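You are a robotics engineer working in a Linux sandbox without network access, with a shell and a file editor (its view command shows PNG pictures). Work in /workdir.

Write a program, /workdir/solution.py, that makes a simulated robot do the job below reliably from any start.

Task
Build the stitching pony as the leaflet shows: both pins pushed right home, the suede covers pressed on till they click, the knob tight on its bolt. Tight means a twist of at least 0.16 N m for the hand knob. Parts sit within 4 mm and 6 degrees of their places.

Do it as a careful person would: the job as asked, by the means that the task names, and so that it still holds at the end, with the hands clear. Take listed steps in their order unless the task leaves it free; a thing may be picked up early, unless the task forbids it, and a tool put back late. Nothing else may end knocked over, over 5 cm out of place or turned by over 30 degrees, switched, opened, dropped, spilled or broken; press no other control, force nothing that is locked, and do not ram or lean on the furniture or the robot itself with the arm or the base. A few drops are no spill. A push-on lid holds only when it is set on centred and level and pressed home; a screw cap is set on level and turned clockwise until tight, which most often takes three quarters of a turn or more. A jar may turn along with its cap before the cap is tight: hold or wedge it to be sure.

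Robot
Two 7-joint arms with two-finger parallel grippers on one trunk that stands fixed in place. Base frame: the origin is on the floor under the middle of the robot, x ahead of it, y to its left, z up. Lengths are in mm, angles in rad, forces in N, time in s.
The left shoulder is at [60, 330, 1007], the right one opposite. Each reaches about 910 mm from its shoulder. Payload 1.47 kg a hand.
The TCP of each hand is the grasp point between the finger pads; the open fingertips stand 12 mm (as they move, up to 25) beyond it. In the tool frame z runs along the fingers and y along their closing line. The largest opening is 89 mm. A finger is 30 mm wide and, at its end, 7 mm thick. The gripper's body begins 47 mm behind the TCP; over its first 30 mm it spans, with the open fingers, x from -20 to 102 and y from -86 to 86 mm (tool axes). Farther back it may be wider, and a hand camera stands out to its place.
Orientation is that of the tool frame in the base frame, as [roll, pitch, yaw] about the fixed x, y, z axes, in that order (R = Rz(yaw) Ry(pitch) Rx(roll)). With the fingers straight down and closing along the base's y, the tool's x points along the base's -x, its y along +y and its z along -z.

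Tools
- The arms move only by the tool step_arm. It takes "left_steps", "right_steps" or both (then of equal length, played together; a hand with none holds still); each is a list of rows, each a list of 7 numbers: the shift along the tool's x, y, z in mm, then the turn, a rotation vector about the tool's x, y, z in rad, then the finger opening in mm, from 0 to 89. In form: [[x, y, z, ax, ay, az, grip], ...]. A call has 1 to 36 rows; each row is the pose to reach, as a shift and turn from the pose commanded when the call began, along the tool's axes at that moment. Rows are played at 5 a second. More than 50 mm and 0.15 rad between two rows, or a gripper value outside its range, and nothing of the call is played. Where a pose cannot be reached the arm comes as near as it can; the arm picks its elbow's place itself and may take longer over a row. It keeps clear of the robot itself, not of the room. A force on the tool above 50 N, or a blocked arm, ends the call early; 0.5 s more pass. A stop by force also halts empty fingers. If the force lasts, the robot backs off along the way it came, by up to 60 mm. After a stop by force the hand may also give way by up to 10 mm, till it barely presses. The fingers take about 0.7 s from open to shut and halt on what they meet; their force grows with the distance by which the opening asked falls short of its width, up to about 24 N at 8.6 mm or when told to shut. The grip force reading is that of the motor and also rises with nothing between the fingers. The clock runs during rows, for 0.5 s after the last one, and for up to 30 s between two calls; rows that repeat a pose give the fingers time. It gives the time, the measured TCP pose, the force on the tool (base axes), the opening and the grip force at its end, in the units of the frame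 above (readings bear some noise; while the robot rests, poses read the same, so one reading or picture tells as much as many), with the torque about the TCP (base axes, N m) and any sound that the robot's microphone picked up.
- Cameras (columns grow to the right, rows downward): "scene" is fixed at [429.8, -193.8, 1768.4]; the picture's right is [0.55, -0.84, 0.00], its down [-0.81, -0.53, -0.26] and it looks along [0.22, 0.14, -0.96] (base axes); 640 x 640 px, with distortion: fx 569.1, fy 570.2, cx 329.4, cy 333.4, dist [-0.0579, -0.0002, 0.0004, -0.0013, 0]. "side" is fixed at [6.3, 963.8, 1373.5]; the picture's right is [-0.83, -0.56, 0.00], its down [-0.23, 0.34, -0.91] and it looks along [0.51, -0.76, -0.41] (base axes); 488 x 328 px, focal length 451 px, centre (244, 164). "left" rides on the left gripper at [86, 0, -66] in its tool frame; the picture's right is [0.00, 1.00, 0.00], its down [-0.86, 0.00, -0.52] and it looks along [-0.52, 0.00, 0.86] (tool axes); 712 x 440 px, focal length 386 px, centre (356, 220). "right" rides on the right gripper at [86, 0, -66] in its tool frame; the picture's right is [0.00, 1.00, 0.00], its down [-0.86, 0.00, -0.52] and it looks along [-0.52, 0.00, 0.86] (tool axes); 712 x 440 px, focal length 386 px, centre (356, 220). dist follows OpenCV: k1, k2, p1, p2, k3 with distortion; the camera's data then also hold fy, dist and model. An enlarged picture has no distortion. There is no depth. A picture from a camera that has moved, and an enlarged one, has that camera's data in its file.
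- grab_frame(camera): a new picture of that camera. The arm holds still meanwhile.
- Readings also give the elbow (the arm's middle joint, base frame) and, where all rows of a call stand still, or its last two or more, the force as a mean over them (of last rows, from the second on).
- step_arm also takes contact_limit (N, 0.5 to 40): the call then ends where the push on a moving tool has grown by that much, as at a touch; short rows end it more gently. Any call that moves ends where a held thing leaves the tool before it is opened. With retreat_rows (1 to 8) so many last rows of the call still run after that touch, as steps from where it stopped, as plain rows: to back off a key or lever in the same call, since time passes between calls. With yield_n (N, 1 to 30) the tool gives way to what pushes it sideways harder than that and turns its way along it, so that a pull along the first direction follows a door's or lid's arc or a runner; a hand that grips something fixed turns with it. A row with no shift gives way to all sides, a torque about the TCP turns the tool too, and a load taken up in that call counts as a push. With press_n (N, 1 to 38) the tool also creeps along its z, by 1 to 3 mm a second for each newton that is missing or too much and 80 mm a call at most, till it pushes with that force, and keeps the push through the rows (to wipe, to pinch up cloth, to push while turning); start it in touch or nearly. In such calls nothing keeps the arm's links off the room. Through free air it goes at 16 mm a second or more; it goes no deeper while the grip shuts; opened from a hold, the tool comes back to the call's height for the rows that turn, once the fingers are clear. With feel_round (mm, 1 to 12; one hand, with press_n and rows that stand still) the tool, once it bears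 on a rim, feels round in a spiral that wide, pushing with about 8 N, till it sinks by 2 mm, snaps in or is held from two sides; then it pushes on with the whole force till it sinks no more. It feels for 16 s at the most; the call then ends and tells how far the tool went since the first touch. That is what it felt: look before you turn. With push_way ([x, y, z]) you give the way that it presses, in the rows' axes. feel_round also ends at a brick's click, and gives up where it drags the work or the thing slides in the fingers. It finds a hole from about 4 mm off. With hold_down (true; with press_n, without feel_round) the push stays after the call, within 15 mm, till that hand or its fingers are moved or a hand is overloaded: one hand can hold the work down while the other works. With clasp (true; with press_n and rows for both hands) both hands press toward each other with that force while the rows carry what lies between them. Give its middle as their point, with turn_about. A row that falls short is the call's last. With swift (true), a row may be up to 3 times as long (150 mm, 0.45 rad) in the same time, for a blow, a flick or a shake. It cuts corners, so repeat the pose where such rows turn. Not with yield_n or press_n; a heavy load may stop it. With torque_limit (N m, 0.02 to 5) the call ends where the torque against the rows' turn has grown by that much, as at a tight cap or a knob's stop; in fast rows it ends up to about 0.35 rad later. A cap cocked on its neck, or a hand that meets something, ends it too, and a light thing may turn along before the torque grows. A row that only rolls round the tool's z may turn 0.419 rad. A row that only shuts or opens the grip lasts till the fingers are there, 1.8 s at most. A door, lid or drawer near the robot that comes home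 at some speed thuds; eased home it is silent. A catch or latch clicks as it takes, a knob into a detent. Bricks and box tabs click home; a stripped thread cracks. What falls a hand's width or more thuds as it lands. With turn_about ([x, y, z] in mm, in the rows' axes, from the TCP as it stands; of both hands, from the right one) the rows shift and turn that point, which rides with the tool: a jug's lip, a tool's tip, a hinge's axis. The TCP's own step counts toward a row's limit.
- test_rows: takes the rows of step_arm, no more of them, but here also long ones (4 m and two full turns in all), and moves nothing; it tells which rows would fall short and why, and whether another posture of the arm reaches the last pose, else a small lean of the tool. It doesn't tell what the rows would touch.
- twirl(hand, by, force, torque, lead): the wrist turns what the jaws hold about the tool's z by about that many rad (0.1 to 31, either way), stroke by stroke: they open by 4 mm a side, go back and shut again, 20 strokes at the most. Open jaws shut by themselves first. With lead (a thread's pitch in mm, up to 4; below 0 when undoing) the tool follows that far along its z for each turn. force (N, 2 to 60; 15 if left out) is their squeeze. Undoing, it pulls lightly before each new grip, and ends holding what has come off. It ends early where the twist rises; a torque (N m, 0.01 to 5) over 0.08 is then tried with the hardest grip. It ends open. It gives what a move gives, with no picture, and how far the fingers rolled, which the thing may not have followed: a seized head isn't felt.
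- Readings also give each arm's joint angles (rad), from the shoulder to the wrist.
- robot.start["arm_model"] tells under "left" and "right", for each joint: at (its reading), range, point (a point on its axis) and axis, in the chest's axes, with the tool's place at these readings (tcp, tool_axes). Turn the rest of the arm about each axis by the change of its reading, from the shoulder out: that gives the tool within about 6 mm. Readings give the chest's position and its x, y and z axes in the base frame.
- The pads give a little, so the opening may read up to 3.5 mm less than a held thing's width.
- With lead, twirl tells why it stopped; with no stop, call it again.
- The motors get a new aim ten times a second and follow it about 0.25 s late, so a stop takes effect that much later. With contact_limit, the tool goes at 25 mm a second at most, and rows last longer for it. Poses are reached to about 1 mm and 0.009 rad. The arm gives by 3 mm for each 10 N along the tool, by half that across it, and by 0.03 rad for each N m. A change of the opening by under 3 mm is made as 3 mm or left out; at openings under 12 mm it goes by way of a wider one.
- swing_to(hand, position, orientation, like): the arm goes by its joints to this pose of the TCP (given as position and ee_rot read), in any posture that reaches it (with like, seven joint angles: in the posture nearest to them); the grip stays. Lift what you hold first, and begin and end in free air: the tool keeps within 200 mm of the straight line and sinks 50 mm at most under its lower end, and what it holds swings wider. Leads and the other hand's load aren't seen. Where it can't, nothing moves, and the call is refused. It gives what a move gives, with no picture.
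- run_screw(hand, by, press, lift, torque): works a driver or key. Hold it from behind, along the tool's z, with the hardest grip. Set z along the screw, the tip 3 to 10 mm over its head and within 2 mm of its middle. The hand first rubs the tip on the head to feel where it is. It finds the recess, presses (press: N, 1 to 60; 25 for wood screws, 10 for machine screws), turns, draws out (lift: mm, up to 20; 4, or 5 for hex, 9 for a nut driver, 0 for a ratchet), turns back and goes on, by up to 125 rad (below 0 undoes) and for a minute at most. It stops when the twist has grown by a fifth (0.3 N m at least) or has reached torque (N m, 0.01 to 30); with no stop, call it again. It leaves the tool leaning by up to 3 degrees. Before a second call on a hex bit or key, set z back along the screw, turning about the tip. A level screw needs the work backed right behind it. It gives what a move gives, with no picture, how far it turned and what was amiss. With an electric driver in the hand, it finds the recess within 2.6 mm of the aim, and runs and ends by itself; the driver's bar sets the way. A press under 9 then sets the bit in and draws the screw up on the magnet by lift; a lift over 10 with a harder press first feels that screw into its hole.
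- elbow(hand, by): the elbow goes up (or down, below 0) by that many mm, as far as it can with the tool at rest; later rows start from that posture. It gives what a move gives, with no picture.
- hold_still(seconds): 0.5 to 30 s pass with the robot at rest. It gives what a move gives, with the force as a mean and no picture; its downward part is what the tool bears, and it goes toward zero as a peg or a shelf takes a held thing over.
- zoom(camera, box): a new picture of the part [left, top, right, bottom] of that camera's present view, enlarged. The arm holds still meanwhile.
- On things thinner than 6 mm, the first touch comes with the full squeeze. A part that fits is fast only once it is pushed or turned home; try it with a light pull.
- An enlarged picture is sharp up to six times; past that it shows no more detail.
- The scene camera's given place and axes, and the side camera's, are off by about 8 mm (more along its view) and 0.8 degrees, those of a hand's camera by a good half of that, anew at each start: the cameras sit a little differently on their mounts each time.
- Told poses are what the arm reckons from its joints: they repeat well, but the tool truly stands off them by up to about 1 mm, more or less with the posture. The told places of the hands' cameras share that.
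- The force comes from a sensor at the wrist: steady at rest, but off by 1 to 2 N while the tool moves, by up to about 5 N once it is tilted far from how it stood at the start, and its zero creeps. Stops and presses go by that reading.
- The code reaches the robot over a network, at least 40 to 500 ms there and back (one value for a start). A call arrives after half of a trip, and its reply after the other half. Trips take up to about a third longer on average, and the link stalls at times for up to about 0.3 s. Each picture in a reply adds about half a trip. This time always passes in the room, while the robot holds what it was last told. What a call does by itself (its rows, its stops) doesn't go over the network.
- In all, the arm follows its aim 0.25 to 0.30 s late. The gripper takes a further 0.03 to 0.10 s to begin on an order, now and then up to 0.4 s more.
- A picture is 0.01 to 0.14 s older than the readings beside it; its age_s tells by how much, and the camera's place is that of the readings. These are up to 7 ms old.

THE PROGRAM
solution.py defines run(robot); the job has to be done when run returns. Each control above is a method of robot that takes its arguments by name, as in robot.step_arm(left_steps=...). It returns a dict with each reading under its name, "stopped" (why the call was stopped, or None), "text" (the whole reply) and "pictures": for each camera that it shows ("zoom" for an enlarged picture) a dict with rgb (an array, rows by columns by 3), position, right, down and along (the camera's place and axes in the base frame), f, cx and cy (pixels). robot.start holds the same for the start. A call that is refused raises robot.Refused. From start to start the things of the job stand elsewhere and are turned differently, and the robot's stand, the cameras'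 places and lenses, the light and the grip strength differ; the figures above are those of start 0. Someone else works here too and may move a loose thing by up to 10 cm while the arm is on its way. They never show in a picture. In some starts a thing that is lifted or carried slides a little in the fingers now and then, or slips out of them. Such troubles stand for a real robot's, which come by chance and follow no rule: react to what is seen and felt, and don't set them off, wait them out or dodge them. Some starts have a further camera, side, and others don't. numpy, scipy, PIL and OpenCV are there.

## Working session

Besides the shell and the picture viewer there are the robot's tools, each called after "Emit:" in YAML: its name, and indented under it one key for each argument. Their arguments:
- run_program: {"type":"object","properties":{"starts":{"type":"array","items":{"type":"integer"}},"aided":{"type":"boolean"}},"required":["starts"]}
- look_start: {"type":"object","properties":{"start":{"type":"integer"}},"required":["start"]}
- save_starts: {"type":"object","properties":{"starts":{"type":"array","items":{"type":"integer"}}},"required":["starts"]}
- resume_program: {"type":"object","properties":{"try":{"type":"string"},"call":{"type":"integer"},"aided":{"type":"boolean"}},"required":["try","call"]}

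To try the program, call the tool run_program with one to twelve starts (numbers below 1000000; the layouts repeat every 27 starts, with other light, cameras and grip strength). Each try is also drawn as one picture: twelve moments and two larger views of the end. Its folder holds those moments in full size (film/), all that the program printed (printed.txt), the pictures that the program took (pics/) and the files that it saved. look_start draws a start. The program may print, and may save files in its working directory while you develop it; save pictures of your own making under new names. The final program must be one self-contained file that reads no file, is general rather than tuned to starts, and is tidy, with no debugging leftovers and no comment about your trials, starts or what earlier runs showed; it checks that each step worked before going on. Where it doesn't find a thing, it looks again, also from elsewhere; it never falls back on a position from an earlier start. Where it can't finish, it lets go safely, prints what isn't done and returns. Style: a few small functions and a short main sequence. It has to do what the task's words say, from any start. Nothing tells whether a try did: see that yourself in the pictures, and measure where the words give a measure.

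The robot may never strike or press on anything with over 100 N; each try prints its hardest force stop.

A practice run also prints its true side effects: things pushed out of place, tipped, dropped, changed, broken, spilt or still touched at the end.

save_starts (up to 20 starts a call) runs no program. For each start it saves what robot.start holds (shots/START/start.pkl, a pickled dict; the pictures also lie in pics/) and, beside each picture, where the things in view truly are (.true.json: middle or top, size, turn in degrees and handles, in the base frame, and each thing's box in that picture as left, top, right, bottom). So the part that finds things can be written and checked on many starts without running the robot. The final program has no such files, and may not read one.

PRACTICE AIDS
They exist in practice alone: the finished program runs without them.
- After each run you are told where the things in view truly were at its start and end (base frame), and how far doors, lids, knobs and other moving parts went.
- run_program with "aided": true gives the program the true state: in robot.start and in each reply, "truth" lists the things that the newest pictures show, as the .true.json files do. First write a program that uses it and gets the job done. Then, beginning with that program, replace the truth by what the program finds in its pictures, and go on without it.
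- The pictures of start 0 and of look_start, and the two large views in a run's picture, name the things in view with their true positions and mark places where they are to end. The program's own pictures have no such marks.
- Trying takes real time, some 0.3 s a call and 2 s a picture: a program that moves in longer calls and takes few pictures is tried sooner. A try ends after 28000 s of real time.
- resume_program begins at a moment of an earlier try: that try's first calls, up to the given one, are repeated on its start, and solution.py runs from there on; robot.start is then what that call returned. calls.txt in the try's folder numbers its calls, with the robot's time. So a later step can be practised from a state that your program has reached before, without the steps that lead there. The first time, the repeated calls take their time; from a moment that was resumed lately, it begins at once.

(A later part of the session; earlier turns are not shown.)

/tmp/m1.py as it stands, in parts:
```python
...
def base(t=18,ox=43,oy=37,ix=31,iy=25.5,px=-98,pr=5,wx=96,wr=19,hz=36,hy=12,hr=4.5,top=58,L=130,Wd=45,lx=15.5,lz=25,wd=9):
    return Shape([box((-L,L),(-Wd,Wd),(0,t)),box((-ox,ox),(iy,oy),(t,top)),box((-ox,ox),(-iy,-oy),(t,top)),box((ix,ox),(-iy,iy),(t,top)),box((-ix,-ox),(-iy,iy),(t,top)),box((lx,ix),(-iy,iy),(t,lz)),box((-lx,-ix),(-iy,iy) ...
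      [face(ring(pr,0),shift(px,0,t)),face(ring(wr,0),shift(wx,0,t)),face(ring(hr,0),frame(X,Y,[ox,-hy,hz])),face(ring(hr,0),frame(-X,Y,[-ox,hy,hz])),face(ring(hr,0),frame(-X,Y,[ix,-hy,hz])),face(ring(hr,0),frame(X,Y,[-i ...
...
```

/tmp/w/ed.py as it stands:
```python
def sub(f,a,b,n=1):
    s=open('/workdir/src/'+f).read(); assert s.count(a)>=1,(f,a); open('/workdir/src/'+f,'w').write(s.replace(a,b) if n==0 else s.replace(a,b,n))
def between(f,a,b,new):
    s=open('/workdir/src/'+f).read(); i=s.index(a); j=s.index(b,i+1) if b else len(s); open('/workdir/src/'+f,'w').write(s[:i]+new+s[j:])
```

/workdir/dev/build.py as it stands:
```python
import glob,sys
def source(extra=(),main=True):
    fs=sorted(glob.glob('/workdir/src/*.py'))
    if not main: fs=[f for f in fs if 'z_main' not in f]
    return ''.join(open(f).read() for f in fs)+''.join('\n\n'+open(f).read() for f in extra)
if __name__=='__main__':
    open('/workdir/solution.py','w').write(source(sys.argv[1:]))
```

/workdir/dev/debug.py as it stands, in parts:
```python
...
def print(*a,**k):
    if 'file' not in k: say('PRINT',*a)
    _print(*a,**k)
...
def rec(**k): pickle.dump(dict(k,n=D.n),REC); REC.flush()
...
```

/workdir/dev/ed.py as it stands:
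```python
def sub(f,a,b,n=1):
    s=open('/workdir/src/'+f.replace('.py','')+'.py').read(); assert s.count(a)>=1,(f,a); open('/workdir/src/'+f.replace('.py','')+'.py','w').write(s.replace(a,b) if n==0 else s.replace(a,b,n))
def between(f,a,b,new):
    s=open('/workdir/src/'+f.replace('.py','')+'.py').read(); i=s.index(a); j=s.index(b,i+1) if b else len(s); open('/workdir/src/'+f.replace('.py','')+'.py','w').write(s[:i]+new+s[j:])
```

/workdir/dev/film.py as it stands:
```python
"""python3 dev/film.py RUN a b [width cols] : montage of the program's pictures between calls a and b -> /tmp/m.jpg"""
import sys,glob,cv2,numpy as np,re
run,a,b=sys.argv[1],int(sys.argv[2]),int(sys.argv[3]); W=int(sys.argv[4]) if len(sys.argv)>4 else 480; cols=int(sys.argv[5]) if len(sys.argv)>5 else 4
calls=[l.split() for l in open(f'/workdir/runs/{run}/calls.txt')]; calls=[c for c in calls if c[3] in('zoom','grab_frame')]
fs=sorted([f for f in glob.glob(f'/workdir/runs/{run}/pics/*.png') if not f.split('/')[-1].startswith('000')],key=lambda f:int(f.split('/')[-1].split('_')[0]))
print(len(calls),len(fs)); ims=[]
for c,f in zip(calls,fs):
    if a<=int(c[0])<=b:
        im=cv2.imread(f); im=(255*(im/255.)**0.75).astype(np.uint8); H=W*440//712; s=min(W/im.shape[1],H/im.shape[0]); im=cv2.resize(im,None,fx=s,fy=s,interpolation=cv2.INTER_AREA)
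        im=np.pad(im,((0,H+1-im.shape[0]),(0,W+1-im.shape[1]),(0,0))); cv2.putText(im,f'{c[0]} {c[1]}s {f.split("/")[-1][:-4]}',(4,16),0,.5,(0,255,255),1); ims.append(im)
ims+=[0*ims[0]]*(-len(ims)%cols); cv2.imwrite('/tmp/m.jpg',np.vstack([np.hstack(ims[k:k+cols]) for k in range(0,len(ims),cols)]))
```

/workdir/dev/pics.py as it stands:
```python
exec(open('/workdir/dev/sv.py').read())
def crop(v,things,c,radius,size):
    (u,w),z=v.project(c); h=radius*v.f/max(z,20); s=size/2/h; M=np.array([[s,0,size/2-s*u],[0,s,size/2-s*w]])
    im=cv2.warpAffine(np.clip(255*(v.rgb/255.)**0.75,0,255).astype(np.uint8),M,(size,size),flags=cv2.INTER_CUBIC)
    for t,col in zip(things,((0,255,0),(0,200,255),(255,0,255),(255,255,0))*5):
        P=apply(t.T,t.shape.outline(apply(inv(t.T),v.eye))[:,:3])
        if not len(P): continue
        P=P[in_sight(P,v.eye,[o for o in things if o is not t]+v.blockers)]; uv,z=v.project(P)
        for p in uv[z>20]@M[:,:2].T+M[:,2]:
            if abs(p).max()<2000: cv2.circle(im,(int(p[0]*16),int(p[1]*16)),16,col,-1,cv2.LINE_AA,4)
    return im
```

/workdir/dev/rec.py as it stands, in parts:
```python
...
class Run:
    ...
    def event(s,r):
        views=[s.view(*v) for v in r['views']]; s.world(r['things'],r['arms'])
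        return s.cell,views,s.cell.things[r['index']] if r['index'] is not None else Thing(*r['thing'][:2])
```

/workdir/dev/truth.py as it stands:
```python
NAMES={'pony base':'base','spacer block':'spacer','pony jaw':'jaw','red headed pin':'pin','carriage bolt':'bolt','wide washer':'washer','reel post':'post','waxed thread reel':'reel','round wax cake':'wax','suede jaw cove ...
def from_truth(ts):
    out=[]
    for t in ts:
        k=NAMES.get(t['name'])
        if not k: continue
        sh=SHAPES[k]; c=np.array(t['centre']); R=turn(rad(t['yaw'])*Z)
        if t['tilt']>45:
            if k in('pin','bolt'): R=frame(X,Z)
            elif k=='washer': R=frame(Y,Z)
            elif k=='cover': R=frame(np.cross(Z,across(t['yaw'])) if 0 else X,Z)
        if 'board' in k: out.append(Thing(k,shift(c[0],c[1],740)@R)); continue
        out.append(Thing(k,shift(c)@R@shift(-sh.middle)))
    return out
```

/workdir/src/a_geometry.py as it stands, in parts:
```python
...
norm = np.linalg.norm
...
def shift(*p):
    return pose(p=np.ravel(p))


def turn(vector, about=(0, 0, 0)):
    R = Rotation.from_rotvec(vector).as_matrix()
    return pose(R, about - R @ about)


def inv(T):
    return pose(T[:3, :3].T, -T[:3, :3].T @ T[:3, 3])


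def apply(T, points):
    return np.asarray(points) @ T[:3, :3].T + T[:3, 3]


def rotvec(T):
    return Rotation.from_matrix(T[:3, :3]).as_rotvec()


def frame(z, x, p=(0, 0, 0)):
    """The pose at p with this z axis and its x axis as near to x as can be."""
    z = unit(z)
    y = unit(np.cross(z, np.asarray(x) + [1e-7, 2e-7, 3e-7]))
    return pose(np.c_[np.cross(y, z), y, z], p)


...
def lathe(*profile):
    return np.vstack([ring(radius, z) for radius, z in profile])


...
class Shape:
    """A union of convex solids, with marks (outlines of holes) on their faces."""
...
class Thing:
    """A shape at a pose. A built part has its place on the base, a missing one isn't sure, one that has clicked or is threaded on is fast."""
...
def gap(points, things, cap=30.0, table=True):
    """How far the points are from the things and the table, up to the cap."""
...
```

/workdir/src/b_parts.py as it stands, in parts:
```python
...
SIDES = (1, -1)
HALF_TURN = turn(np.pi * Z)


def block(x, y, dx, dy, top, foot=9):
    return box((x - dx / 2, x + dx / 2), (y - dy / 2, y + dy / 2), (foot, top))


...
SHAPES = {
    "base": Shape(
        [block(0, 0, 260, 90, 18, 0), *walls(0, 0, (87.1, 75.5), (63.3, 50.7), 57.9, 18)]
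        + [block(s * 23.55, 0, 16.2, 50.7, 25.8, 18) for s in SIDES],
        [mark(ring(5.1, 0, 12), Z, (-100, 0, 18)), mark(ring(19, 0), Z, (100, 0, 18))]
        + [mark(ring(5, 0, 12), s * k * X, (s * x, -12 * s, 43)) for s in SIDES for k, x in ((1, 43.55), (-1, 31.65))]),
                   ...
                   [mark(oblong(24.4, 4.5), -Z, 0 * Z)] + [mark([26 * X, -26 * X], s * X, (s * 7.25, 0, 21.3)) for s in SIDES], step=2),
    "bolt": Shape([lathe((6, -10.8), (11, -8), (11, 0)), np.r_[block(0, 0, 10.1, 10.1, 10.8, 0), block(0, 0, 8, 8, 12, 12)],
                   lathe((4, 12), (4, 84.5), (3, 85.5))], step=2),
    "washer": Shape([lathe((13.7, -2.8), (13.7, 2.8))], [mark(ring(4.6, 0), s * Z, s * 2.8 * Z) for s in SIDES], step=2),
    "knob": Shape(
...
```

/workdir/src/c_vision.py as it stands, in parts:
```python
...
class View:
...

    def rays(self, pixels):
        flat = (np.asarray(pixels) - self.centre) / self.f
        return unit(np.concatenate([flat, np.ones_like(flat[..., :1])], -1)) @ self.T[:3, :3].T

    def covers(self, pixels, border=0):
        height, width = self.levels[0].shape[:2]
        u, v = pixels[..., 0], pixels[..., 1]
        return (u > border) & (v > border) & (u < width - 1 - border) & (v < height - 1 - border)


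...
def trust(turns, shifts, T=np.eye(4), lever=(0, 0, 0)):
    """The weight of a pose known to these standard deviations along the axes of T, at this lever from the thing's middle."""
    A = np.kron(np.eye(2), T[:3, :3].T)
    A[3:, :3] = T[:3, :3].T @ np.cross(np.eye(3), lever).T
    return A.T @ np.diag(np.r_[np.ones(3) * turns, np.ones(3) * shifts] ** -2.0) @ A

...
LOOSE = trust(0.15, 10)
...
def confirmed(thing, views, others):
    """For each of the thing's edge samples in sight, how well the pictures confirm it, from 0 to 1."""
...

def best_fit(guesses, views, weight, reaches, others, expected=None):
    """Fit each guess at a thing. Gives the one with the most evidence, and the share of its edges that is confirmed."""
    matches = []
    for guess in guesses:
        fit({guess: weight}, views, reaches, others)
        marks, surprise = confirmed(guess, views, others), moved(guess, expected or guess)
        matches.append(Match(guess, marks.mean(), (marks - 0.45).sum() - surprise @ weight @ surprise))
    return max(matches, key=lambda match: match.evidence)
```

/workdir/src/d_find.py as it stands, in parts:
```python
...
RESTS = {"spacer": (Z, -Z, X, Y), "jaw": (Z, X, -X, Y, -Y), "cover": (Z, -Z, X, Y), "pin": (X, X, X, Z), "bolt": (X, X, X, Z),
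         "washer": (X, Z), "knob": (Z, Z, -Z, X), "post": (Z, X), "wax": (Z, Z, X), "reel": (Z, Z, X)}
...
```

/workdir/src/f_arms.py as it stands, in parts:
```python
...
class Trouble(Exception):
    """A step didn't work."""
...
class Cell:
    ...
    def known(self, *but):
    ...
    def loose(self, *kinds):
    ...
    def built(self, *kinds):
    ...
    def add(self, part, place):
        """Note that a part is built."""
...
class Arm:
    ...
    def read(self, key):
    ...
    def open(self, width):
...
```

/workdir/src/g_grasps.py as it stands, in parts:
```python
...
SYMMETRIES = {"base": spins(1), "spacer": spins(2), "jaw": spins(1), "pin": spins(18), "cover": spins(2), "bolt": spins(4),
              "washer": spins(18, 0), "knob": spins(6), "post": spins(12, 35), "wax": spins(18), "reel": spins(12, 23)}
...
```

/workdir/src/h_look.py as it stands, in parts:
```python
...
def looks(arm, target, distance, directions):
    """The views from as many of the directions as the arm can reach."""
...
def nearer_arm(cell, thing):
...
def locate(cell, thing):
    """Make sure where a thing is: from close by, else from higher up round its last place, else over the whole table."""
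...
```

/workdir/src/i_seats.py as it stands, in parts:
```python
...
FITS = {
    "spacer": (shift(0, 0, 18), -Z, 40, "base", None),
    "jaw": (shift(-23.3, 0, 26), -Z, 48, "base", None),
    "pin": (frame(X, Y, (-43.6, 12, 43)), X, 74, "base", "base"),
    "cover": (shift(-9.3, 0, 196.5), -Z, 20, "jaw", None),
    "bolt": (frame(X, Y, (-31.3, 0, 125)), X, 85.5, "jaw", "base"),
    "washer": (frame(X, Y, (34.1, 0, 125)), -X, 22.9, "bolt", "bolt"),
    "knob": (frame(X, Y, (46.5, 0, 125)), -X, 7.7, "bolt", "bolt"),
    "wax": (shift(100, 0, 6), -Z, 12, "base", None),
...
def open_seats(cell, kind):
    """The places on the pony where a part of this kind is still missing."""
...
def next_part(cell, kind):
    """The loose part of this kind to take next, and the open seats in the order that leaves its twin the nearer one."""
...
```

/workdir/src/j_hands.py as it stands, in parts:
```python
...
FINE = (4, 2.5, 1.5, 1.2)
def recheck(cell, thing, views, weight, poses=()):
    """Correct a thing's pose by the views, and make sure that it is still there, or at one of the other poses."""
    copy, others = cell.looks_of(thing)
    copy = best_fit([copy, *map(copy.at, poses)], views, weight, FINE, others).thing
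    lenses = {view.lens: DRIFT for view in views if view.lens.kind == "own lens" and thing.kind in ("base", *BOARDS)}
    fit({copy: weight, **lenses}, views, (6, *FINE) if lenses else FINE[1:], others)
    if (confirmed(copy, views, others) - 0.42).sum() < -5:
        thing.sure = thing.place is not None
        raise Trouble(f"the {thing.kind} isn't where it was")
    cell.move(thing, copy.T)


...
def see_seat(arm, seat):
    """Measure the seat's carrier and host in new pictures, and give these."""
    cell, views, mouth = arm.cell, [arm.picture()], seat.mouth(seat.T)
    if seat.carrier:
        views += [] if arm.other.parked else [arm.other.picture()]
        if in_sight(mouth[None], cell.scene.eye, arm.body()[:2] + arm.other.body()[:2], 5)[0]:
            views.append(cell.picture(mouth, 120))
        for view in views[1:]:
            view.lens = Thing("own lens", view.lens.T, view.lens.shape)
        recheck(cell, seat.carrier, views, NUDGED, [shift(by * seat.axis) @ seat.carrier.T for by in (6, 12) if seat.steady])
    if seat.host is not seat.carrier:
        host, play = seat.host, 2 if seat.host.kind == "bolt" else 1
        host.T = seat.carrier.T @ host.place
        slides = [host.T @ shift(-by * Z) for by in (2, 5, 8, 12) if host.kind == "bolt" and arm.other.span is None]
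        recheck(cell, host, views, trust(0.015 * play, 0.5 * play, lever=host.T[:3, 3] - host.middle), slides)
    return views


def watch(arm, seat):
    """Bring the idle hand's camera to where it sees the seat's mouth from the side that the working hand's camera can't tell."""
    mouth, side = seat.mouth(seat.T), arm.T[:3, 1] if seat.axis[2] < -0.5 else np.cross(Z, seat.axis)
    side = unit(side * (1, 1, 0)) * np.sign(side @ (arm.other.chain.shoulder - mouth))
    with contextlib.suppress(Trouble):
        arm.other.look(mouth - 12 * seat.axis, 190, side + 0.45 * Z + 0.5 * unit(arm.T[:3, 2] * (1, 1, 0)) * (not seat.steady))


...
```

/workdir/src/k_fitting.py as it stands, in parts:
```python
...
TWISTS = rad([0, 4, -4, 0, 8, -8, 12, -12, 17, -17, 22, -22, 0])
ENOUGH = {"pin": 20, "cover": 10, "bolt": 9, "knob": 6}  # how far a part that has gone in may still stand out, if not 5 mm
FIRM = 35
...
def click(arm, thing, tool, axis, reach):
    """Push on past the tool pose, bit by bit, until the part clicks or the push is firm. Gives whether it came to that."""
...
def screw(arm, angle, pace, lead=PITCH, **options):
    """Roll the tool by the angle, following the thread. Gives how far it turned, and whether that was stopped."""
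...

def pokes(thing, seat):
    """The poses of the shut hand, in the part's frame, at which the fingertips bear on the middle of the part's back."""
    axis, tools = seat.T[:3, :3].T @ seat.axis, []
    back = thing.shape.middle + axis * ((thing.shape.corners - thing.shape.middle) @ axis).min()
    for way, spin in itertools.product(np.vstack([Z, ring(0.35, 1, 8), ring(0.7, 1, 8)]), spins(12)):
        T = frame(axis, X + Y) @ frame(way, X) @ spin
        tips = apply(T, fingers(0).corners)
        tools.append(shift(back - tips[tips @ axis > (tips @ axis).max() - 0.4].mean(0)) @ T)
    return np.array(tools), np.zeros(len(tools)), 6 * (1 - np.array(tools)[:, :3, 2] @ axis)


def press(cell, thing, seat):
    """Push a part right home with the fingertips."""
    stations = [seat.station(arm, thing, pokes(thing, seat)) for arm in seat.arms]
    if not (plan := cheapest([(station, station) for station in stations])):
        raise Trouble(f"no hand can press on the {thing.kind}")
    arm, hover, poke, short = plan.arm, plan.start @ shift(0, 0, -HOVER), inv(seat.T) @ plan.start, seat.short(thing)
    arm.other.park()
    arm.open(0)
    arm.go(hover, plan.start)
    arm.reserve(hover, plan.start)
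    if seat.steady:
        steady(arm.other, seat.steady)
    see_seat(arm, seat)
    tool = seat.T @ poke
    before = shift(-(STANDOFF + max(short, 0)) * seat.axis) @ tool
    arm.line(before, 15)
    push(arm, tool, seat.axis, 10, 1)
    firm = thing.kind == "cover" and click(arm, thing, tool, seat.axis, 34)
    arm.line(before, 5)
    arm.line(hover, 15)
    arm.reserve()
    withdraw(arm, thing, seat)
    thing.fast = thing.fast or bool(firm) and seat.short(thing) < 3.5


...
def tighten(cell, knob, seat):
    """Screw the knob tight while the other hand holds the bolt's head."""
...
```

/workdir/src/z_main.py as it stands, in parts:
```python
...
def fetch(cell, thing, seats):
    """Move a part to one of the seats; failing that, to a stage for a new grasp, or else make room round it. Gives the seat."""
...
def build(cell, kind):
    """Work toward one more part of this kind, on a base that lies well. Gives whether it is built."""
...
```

View /tmp/m.jpg

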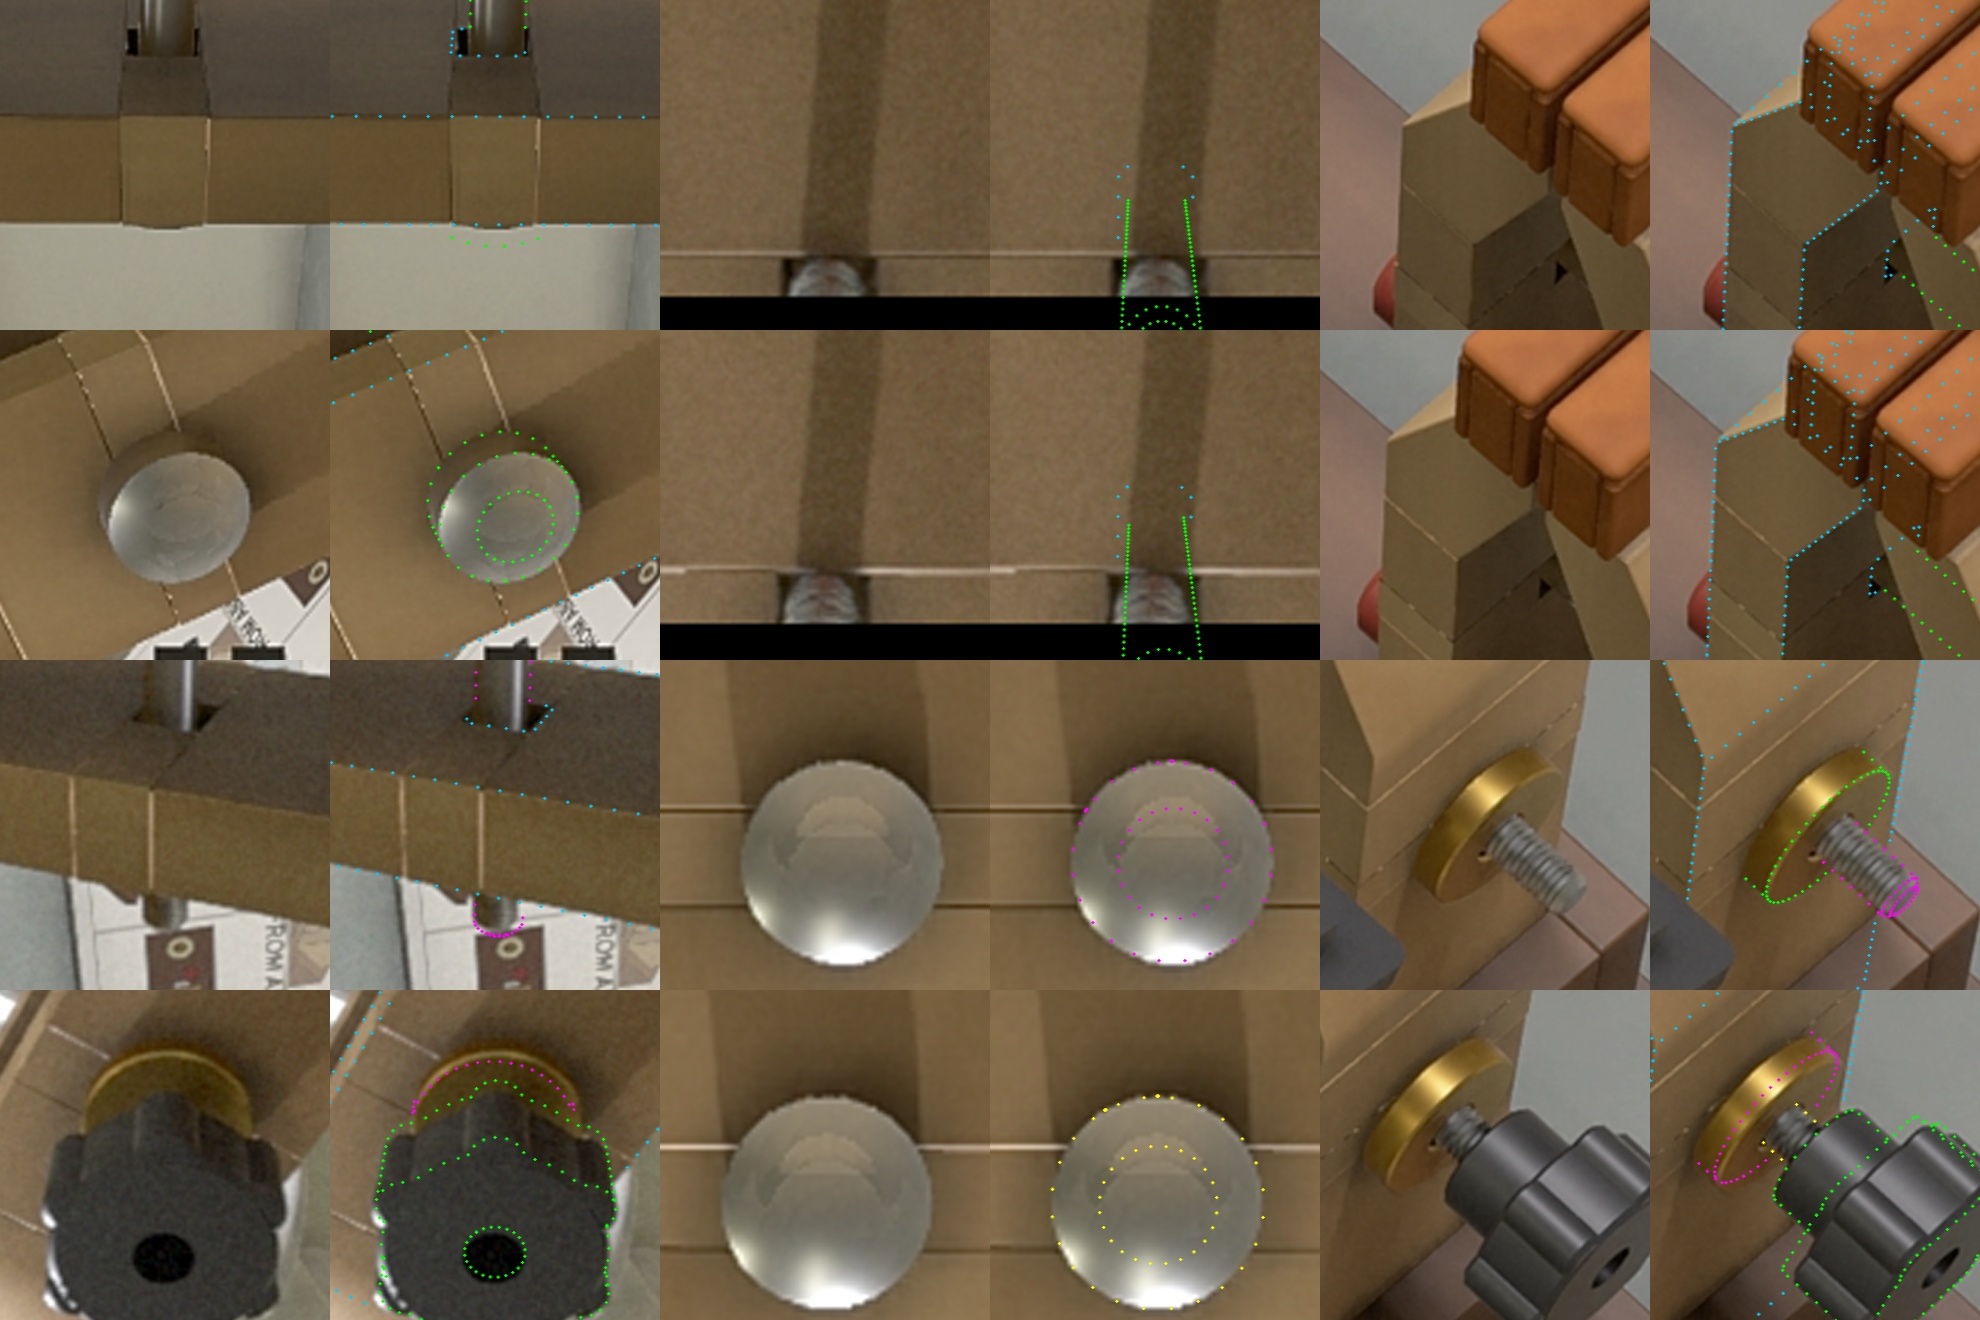

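```bash
cd /workdir; export OMP_NUM_THREADS=1 OPENBLAS_NUM_THREADS=1; cat > /tmp/bolt.py <<'EOF'
exec(open('/workdir/dev/rec.py').read())
def model(apex=11.2,rim=8,neck=10.8,tip=85.5,ch=1,ph=12):
    h=apex-rim
    return Shape([lathe((4,-rim-h*0.87),(8,-rim-h*0.48),(11,-rim),(11,0)), np.r_[block(0,0,10.1,10.1,neck,0),block(0,0,8,8,ph,ph)], lathe((4,ph),(4,tip-ch),(4-ch,tip))],step=2)
E=[]
for s in (2,3,5,8,10,11,12,13):
    R=Run(f'037_start{s}')
    r=[r for r in R.recs if r['what']=='find' and r['thing'][0]=='bolt' and len(r['views'])==2][0]
    cell,views,t=R.event(r); E.append((views,t.T,[x for x in cell.known() if x.kind!='bolt']))
def score(sh): return sum(best_fit([Thing('bolt',T,sh)],v,LOOSE,(3,2,1.5,1.2,1.2),o).evidence for v,T,o in E)
print('old',score(SHAPES['bolt']))
for k,vals in dict(apex=(10,11,12,13,14),rim=(6,7,7.5,8,8.5,9),tip=(83,84,84.5,85,85.5,86,87),neck=(9,10,11,11.9),ch=(0.5,1,1.5,2)).items():
    print(k,[(v,round(score(model(**{k:v})))) for v in vals])
ims=[]
for v,T,o in E[:3]:
    t=best_fit([Thing('bolt',T,model())],v,LOOSE,(3,2,1.5,1.2,1.2),o).thing
    ims.append(np.hstack([crop(x,tt,apply(t.T,z*Z),20,240) for x in v for z in (0,78) for tt in ([],[t])]))
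cv2.imwrite('/tmp/m.jpg',np.vstack(ims)[...,::-1])
EOF
python3 /tmp/bolt.py
```

```text
old 949.6642638084982
apex [(10, 909), (11, 928), (12, 965), (13, 934), (14, 902)]
rim [(6, 836), (7, 894), (7.5, 915), (8, 932), (8.5, 922), (9, 894)]
tip [(83, 998), (84, 1005), (84.5, 997), (85, 973), (85.5, 932), (86, 875), (87, 759)]
neck [(9, 935), (10, 909), (11, 963), (11.9, 988)]
ch [(0.5, 890), (1, 932), (1.5, 961), (2, 963)]
```

View /tmp/m.jpg

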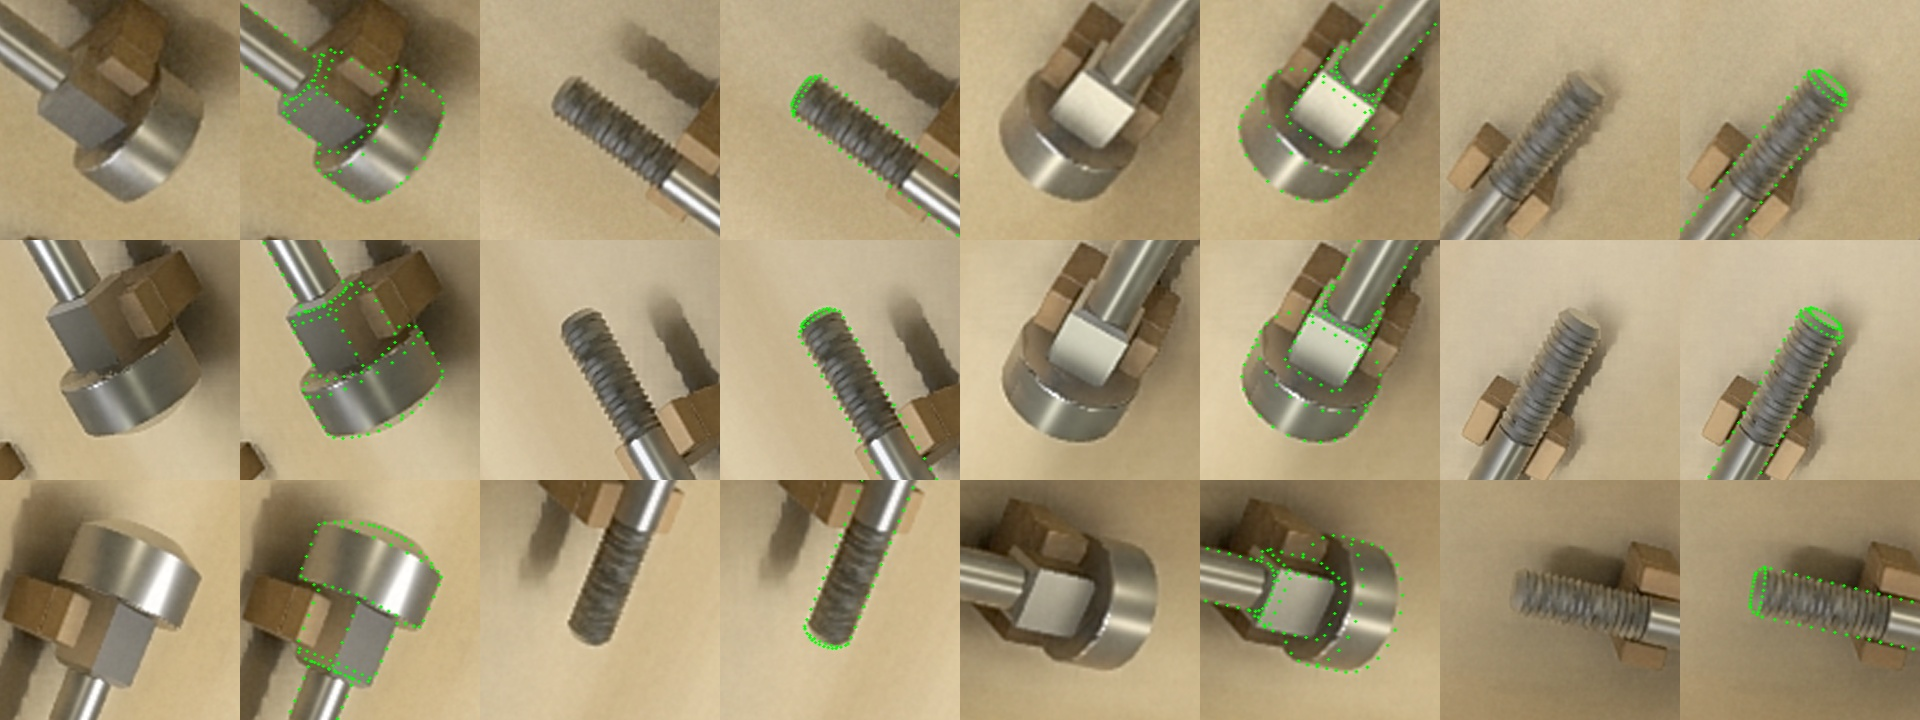

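```bash
cd /workdir; python3 - <<'EOF'
exec(open('/workdir/dev/ed.py').read())
between('b_parts','    "bolt": Shape(','    "washer": Shape(','''    "bolt": Shape([lathe((4, -11.5), (8, -10), (11, -8), (11, 0)), block(0, 0, 10.1, 10.1, 12, 0), lathe((4, 12), (4, 83), (2.9, 84.2))], step=2),
''')
sub('i_seats','X, 85.5, "jaw"','X, 84.2, "jaw"')
sub('i_seats','-X, 22.9, "bolt"','-X, 21.6, "bolt"')
sub('i_seats','-X, 7.7, "bolt"','-X, 6.4, "bolt"')
sub('c_vision','''def best_fit(guesses, views, weight, reaches, others, expected=None):
    """Fit each guess at a thing. Gives the one with the most evidence, and the share of its edges that is confirmed."""''','''def best_fit(guesses, views, weight, reaches, others, expected=None, lead=0):
    """Fit each guess at a thing. Gives the one with the most evidence; the first guess has the given lead."""''')
sub('c_vision','key=lambda match: match.evidence)','key=lambda match: match.evidence + lead * (match is matches[0]))')
sub('j_hands','''make sure that it is still there, or at one of the other poses."""''','''make sure that it is still there, or clearly at one of the other poses."""''')
sub('j_hands','views, weight, FINE, others).thing\n    lenses','views, weight, FINE, others, lead=12).thing\n    lenses')
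sub('j_hands','''def watch(arm, seat):''','''def see_rest(cell, thing, seat, views):
    """Measure how far a part stands out of its seat. It can only be in line with it, and no deeper than home unless it is a screw."""
    home, deepest = seat.T @ frame(Z, (inv(seat.T) @ thing.T)[:3, 0]), -10 * (thing.kind == "knob")
    home = min(home @ SYMMETRIES[thing.kind], key=lambda T: norm(rotvec(inv(T) @ thing.T)))
    short = max((apply(home, thing.shape.middle) - thing.middle) @ seat.axis, deepest)
    thing.T, *poses = [shift(-by * seat.axis) @ home for by in (short, *np.arange(deepest, seat.depth, 4))]
    recheck(cell, thing, views, trust(0.02, 1), poses)


def sunk(cell, thing):
    """Whether a part reaches into a hole of the pony or over one of its pegs."""
    return gap(apply(thing.T, thing.shape.skin), cell.built("base", *RESTS), table=False).min() < -3


def locate_for(cell, thing, seats):
    """Make sure where a part is, and give the nearest seat. If it is part way in, it is measured from the side."""
    for relocated in (False, True):
        seat = min(seats, key=lambda seat: norm(apply(seat.T, thing.shape.middle) - thing.middle))
        if sunk(cell, thing):
            with contextlib.suppress(*[] if relocated else [Trouble]):
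                see_rest(cell, thing, seat, looks(nearer_arm(cell, thing), thing.middle, 180, ((-1, -0.2, 0.4), (-1, 0.3, 0.9))))
                thing.sure = True
                break
        if not relocated:
            locate(cell, thing)
    return seat


def watch(arm, seat):''')
between('k_fitting','    if seat.carrier:\n        views, home','\n\ndef pokes','''    if seat.carrier:
        see_rest(arm.cell, thing, seat, see_seat(arm, seat))
''')
sub('k_fitting','''    firm = thing.kind == "cover" and click(arm, thing, tool, seat.axis, 34)
''','''    firm = thing.kind == "cover" and click(arm, thing, tool, seat.axis, 34)
    thing.T = shift(((arm.T - tool)[:3, 3] @ seat.axis + short) * seat.axis) @ thing.T
''')
sub('k_fitting','ENOUGH = {"pin": 20, "cover": 10, "bolt": 9, "knob": 6}  # how far a part that has gone in may still stand out, if not 5 mm',
 'ENOUGH = {"pin": 20, "cover": 10, "bolt": 9}  # how far a part that has gone in may still stand out, if not 5 mm')
EOF
grep -n "HOLDERS\b" src/*.py; sed -n '/^def install/,/^def build/p' src/z_main.py
```

```text
src/i_seats.py:22:HOLDERS = {
src/i_seats.py:135:    for kind, place, depth in HOLDERS.get(thing.kind, ()):
def install(cell, kind):
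    """Work on the next loose part of this kind. Gives whether it is built."""
    thing, seats = next_part(cell, kind)
    cell.snapping = thing if kind == "cover" else None
    locate(cell, thing)
    seat = min(seats, key=lambda seat: seat.short(thing))
    if not thing.fast and (seat.short(thing) > 3.5 or kind == "knob"):
        seat = fetch(cell, thing, seats)
        if seat not in seats:
            return False
    if kind == "knob":
        tighten(cell, thing, seat)
    elif not thing.fast and (kind == "cover" or kind in ("pin", "bolt") and seat.short(thing) > 1.5) and seat.short(thing) < ENOUGH[kind] + 3:
        press(cell, thing, seat)
    if seat.short(thing) > -5 if kind == "knob" else not thing.fast and (seat.short(thing) > 3.5 or kind == "cover"):
        raise Trouble(f"the {kind} isn't home")
    if kind != "knob":
        thing.T = cell.base.T @ seat.place
    cell.add(thing, seat.place)
    return True


def build(cell, kind):
```

```bash
cd /workdir; python3 - <<'EOF'
exec(open('/workdir/dev/ed.py').read())
between('j_hands','def sunk(cell, thing):','def watch(arm, seat):','''def see_sunk(cell, thing, seats):
    """If a part reaches into its hole or over its peg, measure it from the side. Gives whether it is seen there."""
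    overlap = -gap(apply(thing.T, thing.shape.skin), cell.built("base", *RESTS), table=False).min()
    for seat in seats:
        if overlap > 2 and norm(np.cross(apply(seat.T, thing.shape.middle) - thing.middle, seat.axis)) < 9:
            thing.sure = True
            with contextlib.suppress(Trouble):
                see_rest(cell, thing, seat, looks(nearer_arm(cell, thing), thing.middle, 180, ((-1, -0.2, 0.4), (-1, 0.3, 0.9))))
            return thing.sure


''')
sub('k_fitting','''    thing.T = shift(((arm.T - tool)[:3, 3] @ seat.axis + short) * seat.axis) @ thing.T
''','''    thing.T = shift((arm.T - tool)[:3, 3]) @ seat.T
''')
between('z_main','def install(cell, kind):','def build(cell, kind):','''def is_home(thing, seat):
    if thing.kind == "knob":
        return seat.short(thing) < -5
    return thing.fast if thing.kind == "cover" else seat.short(thing) < (7 if thing.kind in ("bolt", "washer") else 3.5)


def install(cell, kind):
    """Work on the next loose part of this kind. Gives whether it is built."""
    thing, seats = next_part(cell, kind)
    cell.snapping = thing if kind == "cover" else None
    if not see_sunk(cell, thing, seats):
        locate(cell, thing)
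        see_sunk(cell, thing, seats)
    seat = min(seats, key=lambda seat: seat.short(thing))
    if not thing.fast and (kind == "knob" or seat.short(thing) > ENOUGH.get(kind, 4.5) - 1):
        if (seat := fetch(cell, thing, seats)) not in seats:
            return False
    if kind == "knob":
        tighten(cell, thing, seat)
    elif kind in ENOUGH and not thing.fast and (kind == "cover" or seat.short(thing) > 1.5) and seat.short(thing) < ENOUGH[kind] + 3:
        press(cell, thing, seat)
    if not is_home(thing, seat):
        raise Trouble(f"the {kind} isn't home")
    if kind != "knob":
        thing.T = cell.base.T @ seat.place
    cell.add(thing, seat.place)
    return True


''')
EOF
export OMP_NUM_THREADS=1 OPENBLAS_NUM_THREADS=1; cat > /tmp/ov.py <<'EOF'
exec(open('/workdir/dev/rec.py').read())
R=Run('037_start3'); r=[r for r in R.recs if r['what']=='recheck'][-1]; cell,v,t=R.event(r)
for t in cell.built(*RESTS)+cell.loose('reel'):
    way=t.T[:3,:3]@FITS[t.kind][0][:3,:3].T@FITS[t.kind][1]; order=list(FITS); others=[x for x in cell.built('base',*RESTS) if x.kind=='base' or order.index(x.kind)<order.index(t.kind)]
    print(t.kind,[round(float(-gap(apply(shift(-k*FITS[t.kind][2]*way)@t.T,t.shape.skin),others,table=False).min()),1) for k in (0,.3,.6,.85)])
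EOF
python3 /tmp/ov.py
```

```text
jaw [0.0, 0.0, 0.0, 0.0]
jaw [-0.0, -0.0, 0.0, -0.0]
spacer [0.0, -0.4, -0.4, -0.4]
cover [0.4, 3.1, 3.1, 2.6]
cover [0.5, 3.4, 3.4, 2.5]
knob [2.9, 2.9, 2.9, 2.9]
wax [7.2, 8.4, 4.8, 1.8]
post [7.4, 8.4, 4.8, 1.8]
washer [1.7, 1.7, 1.7, -0.6]
pin [14.4, 14.3, 6.4, 4.6]
pin [14.4, 14.3, 6.5, 4.6]
bolt [7.8, 7.4, 7.5, 7.6]
reel [2.8, 1.4, 1.4, 1.4]
```

```bash
cd /workdir; python3 - <<'EOF'
exec(open('/workdir/dev/ed.py').read())
sub('j_hands','if overlap > 2 and','if overlap > 1 and')
sub('z_main','(kind == "knob" or seat.short(thing) > ENOUGH.get(kind, 4.5) - 1):','(kind == "knob" or not is_home(thing, seat) and seat.short(thing) > ENOUGH.get(kind, 0)):')
EOF
export OMP_NUM_THREADS=1 OPENBLAS_NUM_THREADS=1; cat > /tmp/ax2.py <<'EOF'
exec(open('/workdir/dev/rec.py').read())
import collections
out=collections.defaultdict(list)
for run in sys.argv[1:]:
    R=Run(run)
    for r in R.recs:
        if r['what']!='recheck' or r['thing'][0] not in FITS or r['thing'][2] is not None or not r['poses'] or len(r['poses'][0])<2: continue
        cell,views,t=R.event(r); seat=min(open_seats(cell,t.kind),key=lambda s:norm((s.T-t.T)[:3,3]))
        if norm((seat.T-t.T)[:3,3])>40: continue
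        tr={x['name']:np.array(x['centre']) for x in r['truth']}; tt=[np.array(x['centre']) for x in r['truth'] if NAMES.get(x['name'])==t.kind]
        true=((apply(cell.base.T@seat.place,t.shape.middle)-cell.base.middle)-(min(tt,key=lambda p:norm(p-t.middle))-tr['pony base']))@seat.axis if tt and 'pony base' in tr else np.nan
        try: see_rest(cell,t,seat,views); out[t.kind].append(f'{true:.0f}>{seat.short(t):.1f}')
        except Trouble: out[t.kind].append(f'{true:.0f}>TROUBLE')
for k,v in out.items(): print(k,*v)
EOF
python3 /tmp/ax2.py 037_start{2,3,5,8,10,11,12,13}
```

```text
spacer -0>0.4 -0>0.3 -0>0.1 -0>0.1 -0>0.1 -0>0.4 -0>0.4 -0>0.2
jaw -0>1.0 0>1.0 -0>0.6 -0>1.1 -0>0.6 -0>0.9 -0>0.3 -0>0.1 -0>0.7 0>1.2 -0>1.0 -0>0.8 -0>0.3 -0>1.2 -0>0.7 0>0.4
pin 0>-0.2 0>-0.5 -0>-0.2 0>-0.0 0>-0.2 0>-0.1 0>-0.1 0>0.1 1>0.1 -0>-0.1 0>-0.4 0>-0.3 0>0.2 1>-0.1 1>-0.1 -1>-0.1 0>-0.1
cover 0>-0.4 0>0.4 0>0.4 0>0.1 0>-0.2 0>-0.7 0>-0.6 0>-0.5 0>-0.3 0>-0.9 0>-0.3 0>0.3 0>-0.9 0>-0.0 0>-0.6 0>-0.5
bolt 1>0.3 -0>1.4 1>0.5 1>3.3 1>1.2 0>0.9 4>2.6 1>4.3 1>-1.2 1>-0.0 1>0.3 -0>0.6
washer -0>0.9 -0>0.3 -0>-0.0 -0>0.3 0>0.2 0>0.7 0>-0.0 1>0.8 0>0.7
knob -2>-2.2 -9>-9.1 -1>-1.4 -8>-9.1 -1>-1.4 -8>-8.2 -2>-1.9 -9>-9.1 -1>-2.5 -8>-9.0 -3>-1.8 -8>-8.8 -7>-7.5 -1>-2.2 -9>-9.2
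wax 0>0.1 0>0.4 0>0.4 -0>0.2 -1>-0.5 -1>0.0 1>0.4
post 0>-0.3 -0>-0.3 0>0.1 -0>0.0 1>0.4 1>0.4 -0>-0.3
reel 0>2.1 -0>-0.3 -0>-0.1 0>2.2 1>0.9 1>2.0 -1>0.0
```

```bash
cd /workdir; export OMP_NUM_THREADS=1 OPENBLAS_NUM_THREADS=1; cat > /tmp/t.py <<'EOF'
exec(open('/workdir/dev/rec.py').read()); exec(open('/workdir/src/z_main.py').read())
R=Run('037_start3'); r=[r for r in R.recs if r['what']=='recheck' and r['n']==486 and r['thing'][0]=='bolt'][-1]; cell,views,t=R.event(r)
looks=lambda *a: views
def press(*a): print('press')
print(see_sunk(cell,t,open_seats(cell,'bolt')), install(cell,'bolt'))
EOF
python3 /tmp/t.py; cat > dev/lint.py <<'EOF'
import ast,builtins,sys,symtable
src=open('/workdir/solution.py').read(); top=symtable.symtable(src,'s','exec'); names={s.get_name() for s in top.get_symbols() if s.is_assigned() or s.is_imported()}|set(dir(builtins)); used=set()
def walk(t):
    for s in t.get_symbols():
        if s.is_referenced() and (s.is_global() or t is top):
            used.add(s.get_name())
            if s.get_name() not in names: print('undefined',s.get_name(),t.get_name())
        if t.get_type()=='function' and s.is_local() and not s.is_referenced() and s.get_name() not in('_','.0','self') and not any(c.lookup(s.get_name()) for c in t.get_children() if s.get_name() in c.get_identifiers()): print('unused local',t.get_name(),s.get_name())
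    for c in t.get_children(): walk(c)
walk(top); print('unused',names-set(dir(builtins))-used)
tree=ast.parse(src); attrs={n.attr for n in ast.walk(tree) if isinstance(n,ast.Attribute) and isinstance(n.ctx,ast.Load)}
print('unused methods',[f.name for c in tree.body if isinstance(c,ast.ClassDef) for f in c.body if isinstance(f,ast.FunctionDef) and f.name not in attrs and f.name!='__init__'])
EOF
python3 dev/build.py; python3 dev/lint.py; python3 dev/build.py dev/debug.py
```

```text
press
True True
unused local prism half
unused local _sample n
unused local _sample m
unused local _sample facing
unused local distance points
unused local walls x
unused local walls y
unused local walls top
unused local walls foot
unused local walls a
unused local walls b
unused local walls c
unused local walls d
unused local bores radius
unused local bores x
unused local bores y
unused local bores z
unused local palm tip
unused local palm y
unused local edge_offsets view
unused local edge_offsets lines
unused local colour_map total
unused local __init__ near
unused local lookalikes centre
unused local find shape
unused local known but
unused local loose kinds
unused local built kinds
unused local lambda way
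unused local look screens
unused local look sides
unused local best hover
unused local best tool
unused local exact_layout each
unused local base_seats front
unused local base_seats middle
unused local stages tippy
unused local plan_via_stage stations
unused local neighbour thing
unused local screw lead
unused local press cell
unused local tighten cell
unused local set_down choice
unused {'across', 'HALF_TURN', 'run'}
unused methods ['rays']
```

```bash
cd /workdir; python3 - <<'EOF'
exec(open('/workdir/dev/ed.py').read())
sub('b_parts','HALF_TURN = turn(np.pi * Z)\n','')
between('c_vision','    def rays(self, pixels):','    def covers(','')
EOF
sed -i "/unused local/d" dev/lint.py; python3 dev/build.py; python3 dev/lint.py; python3 dev/build.py dev/debug.py
```

```text
unused {'run', 'across'}
unused methods []
```

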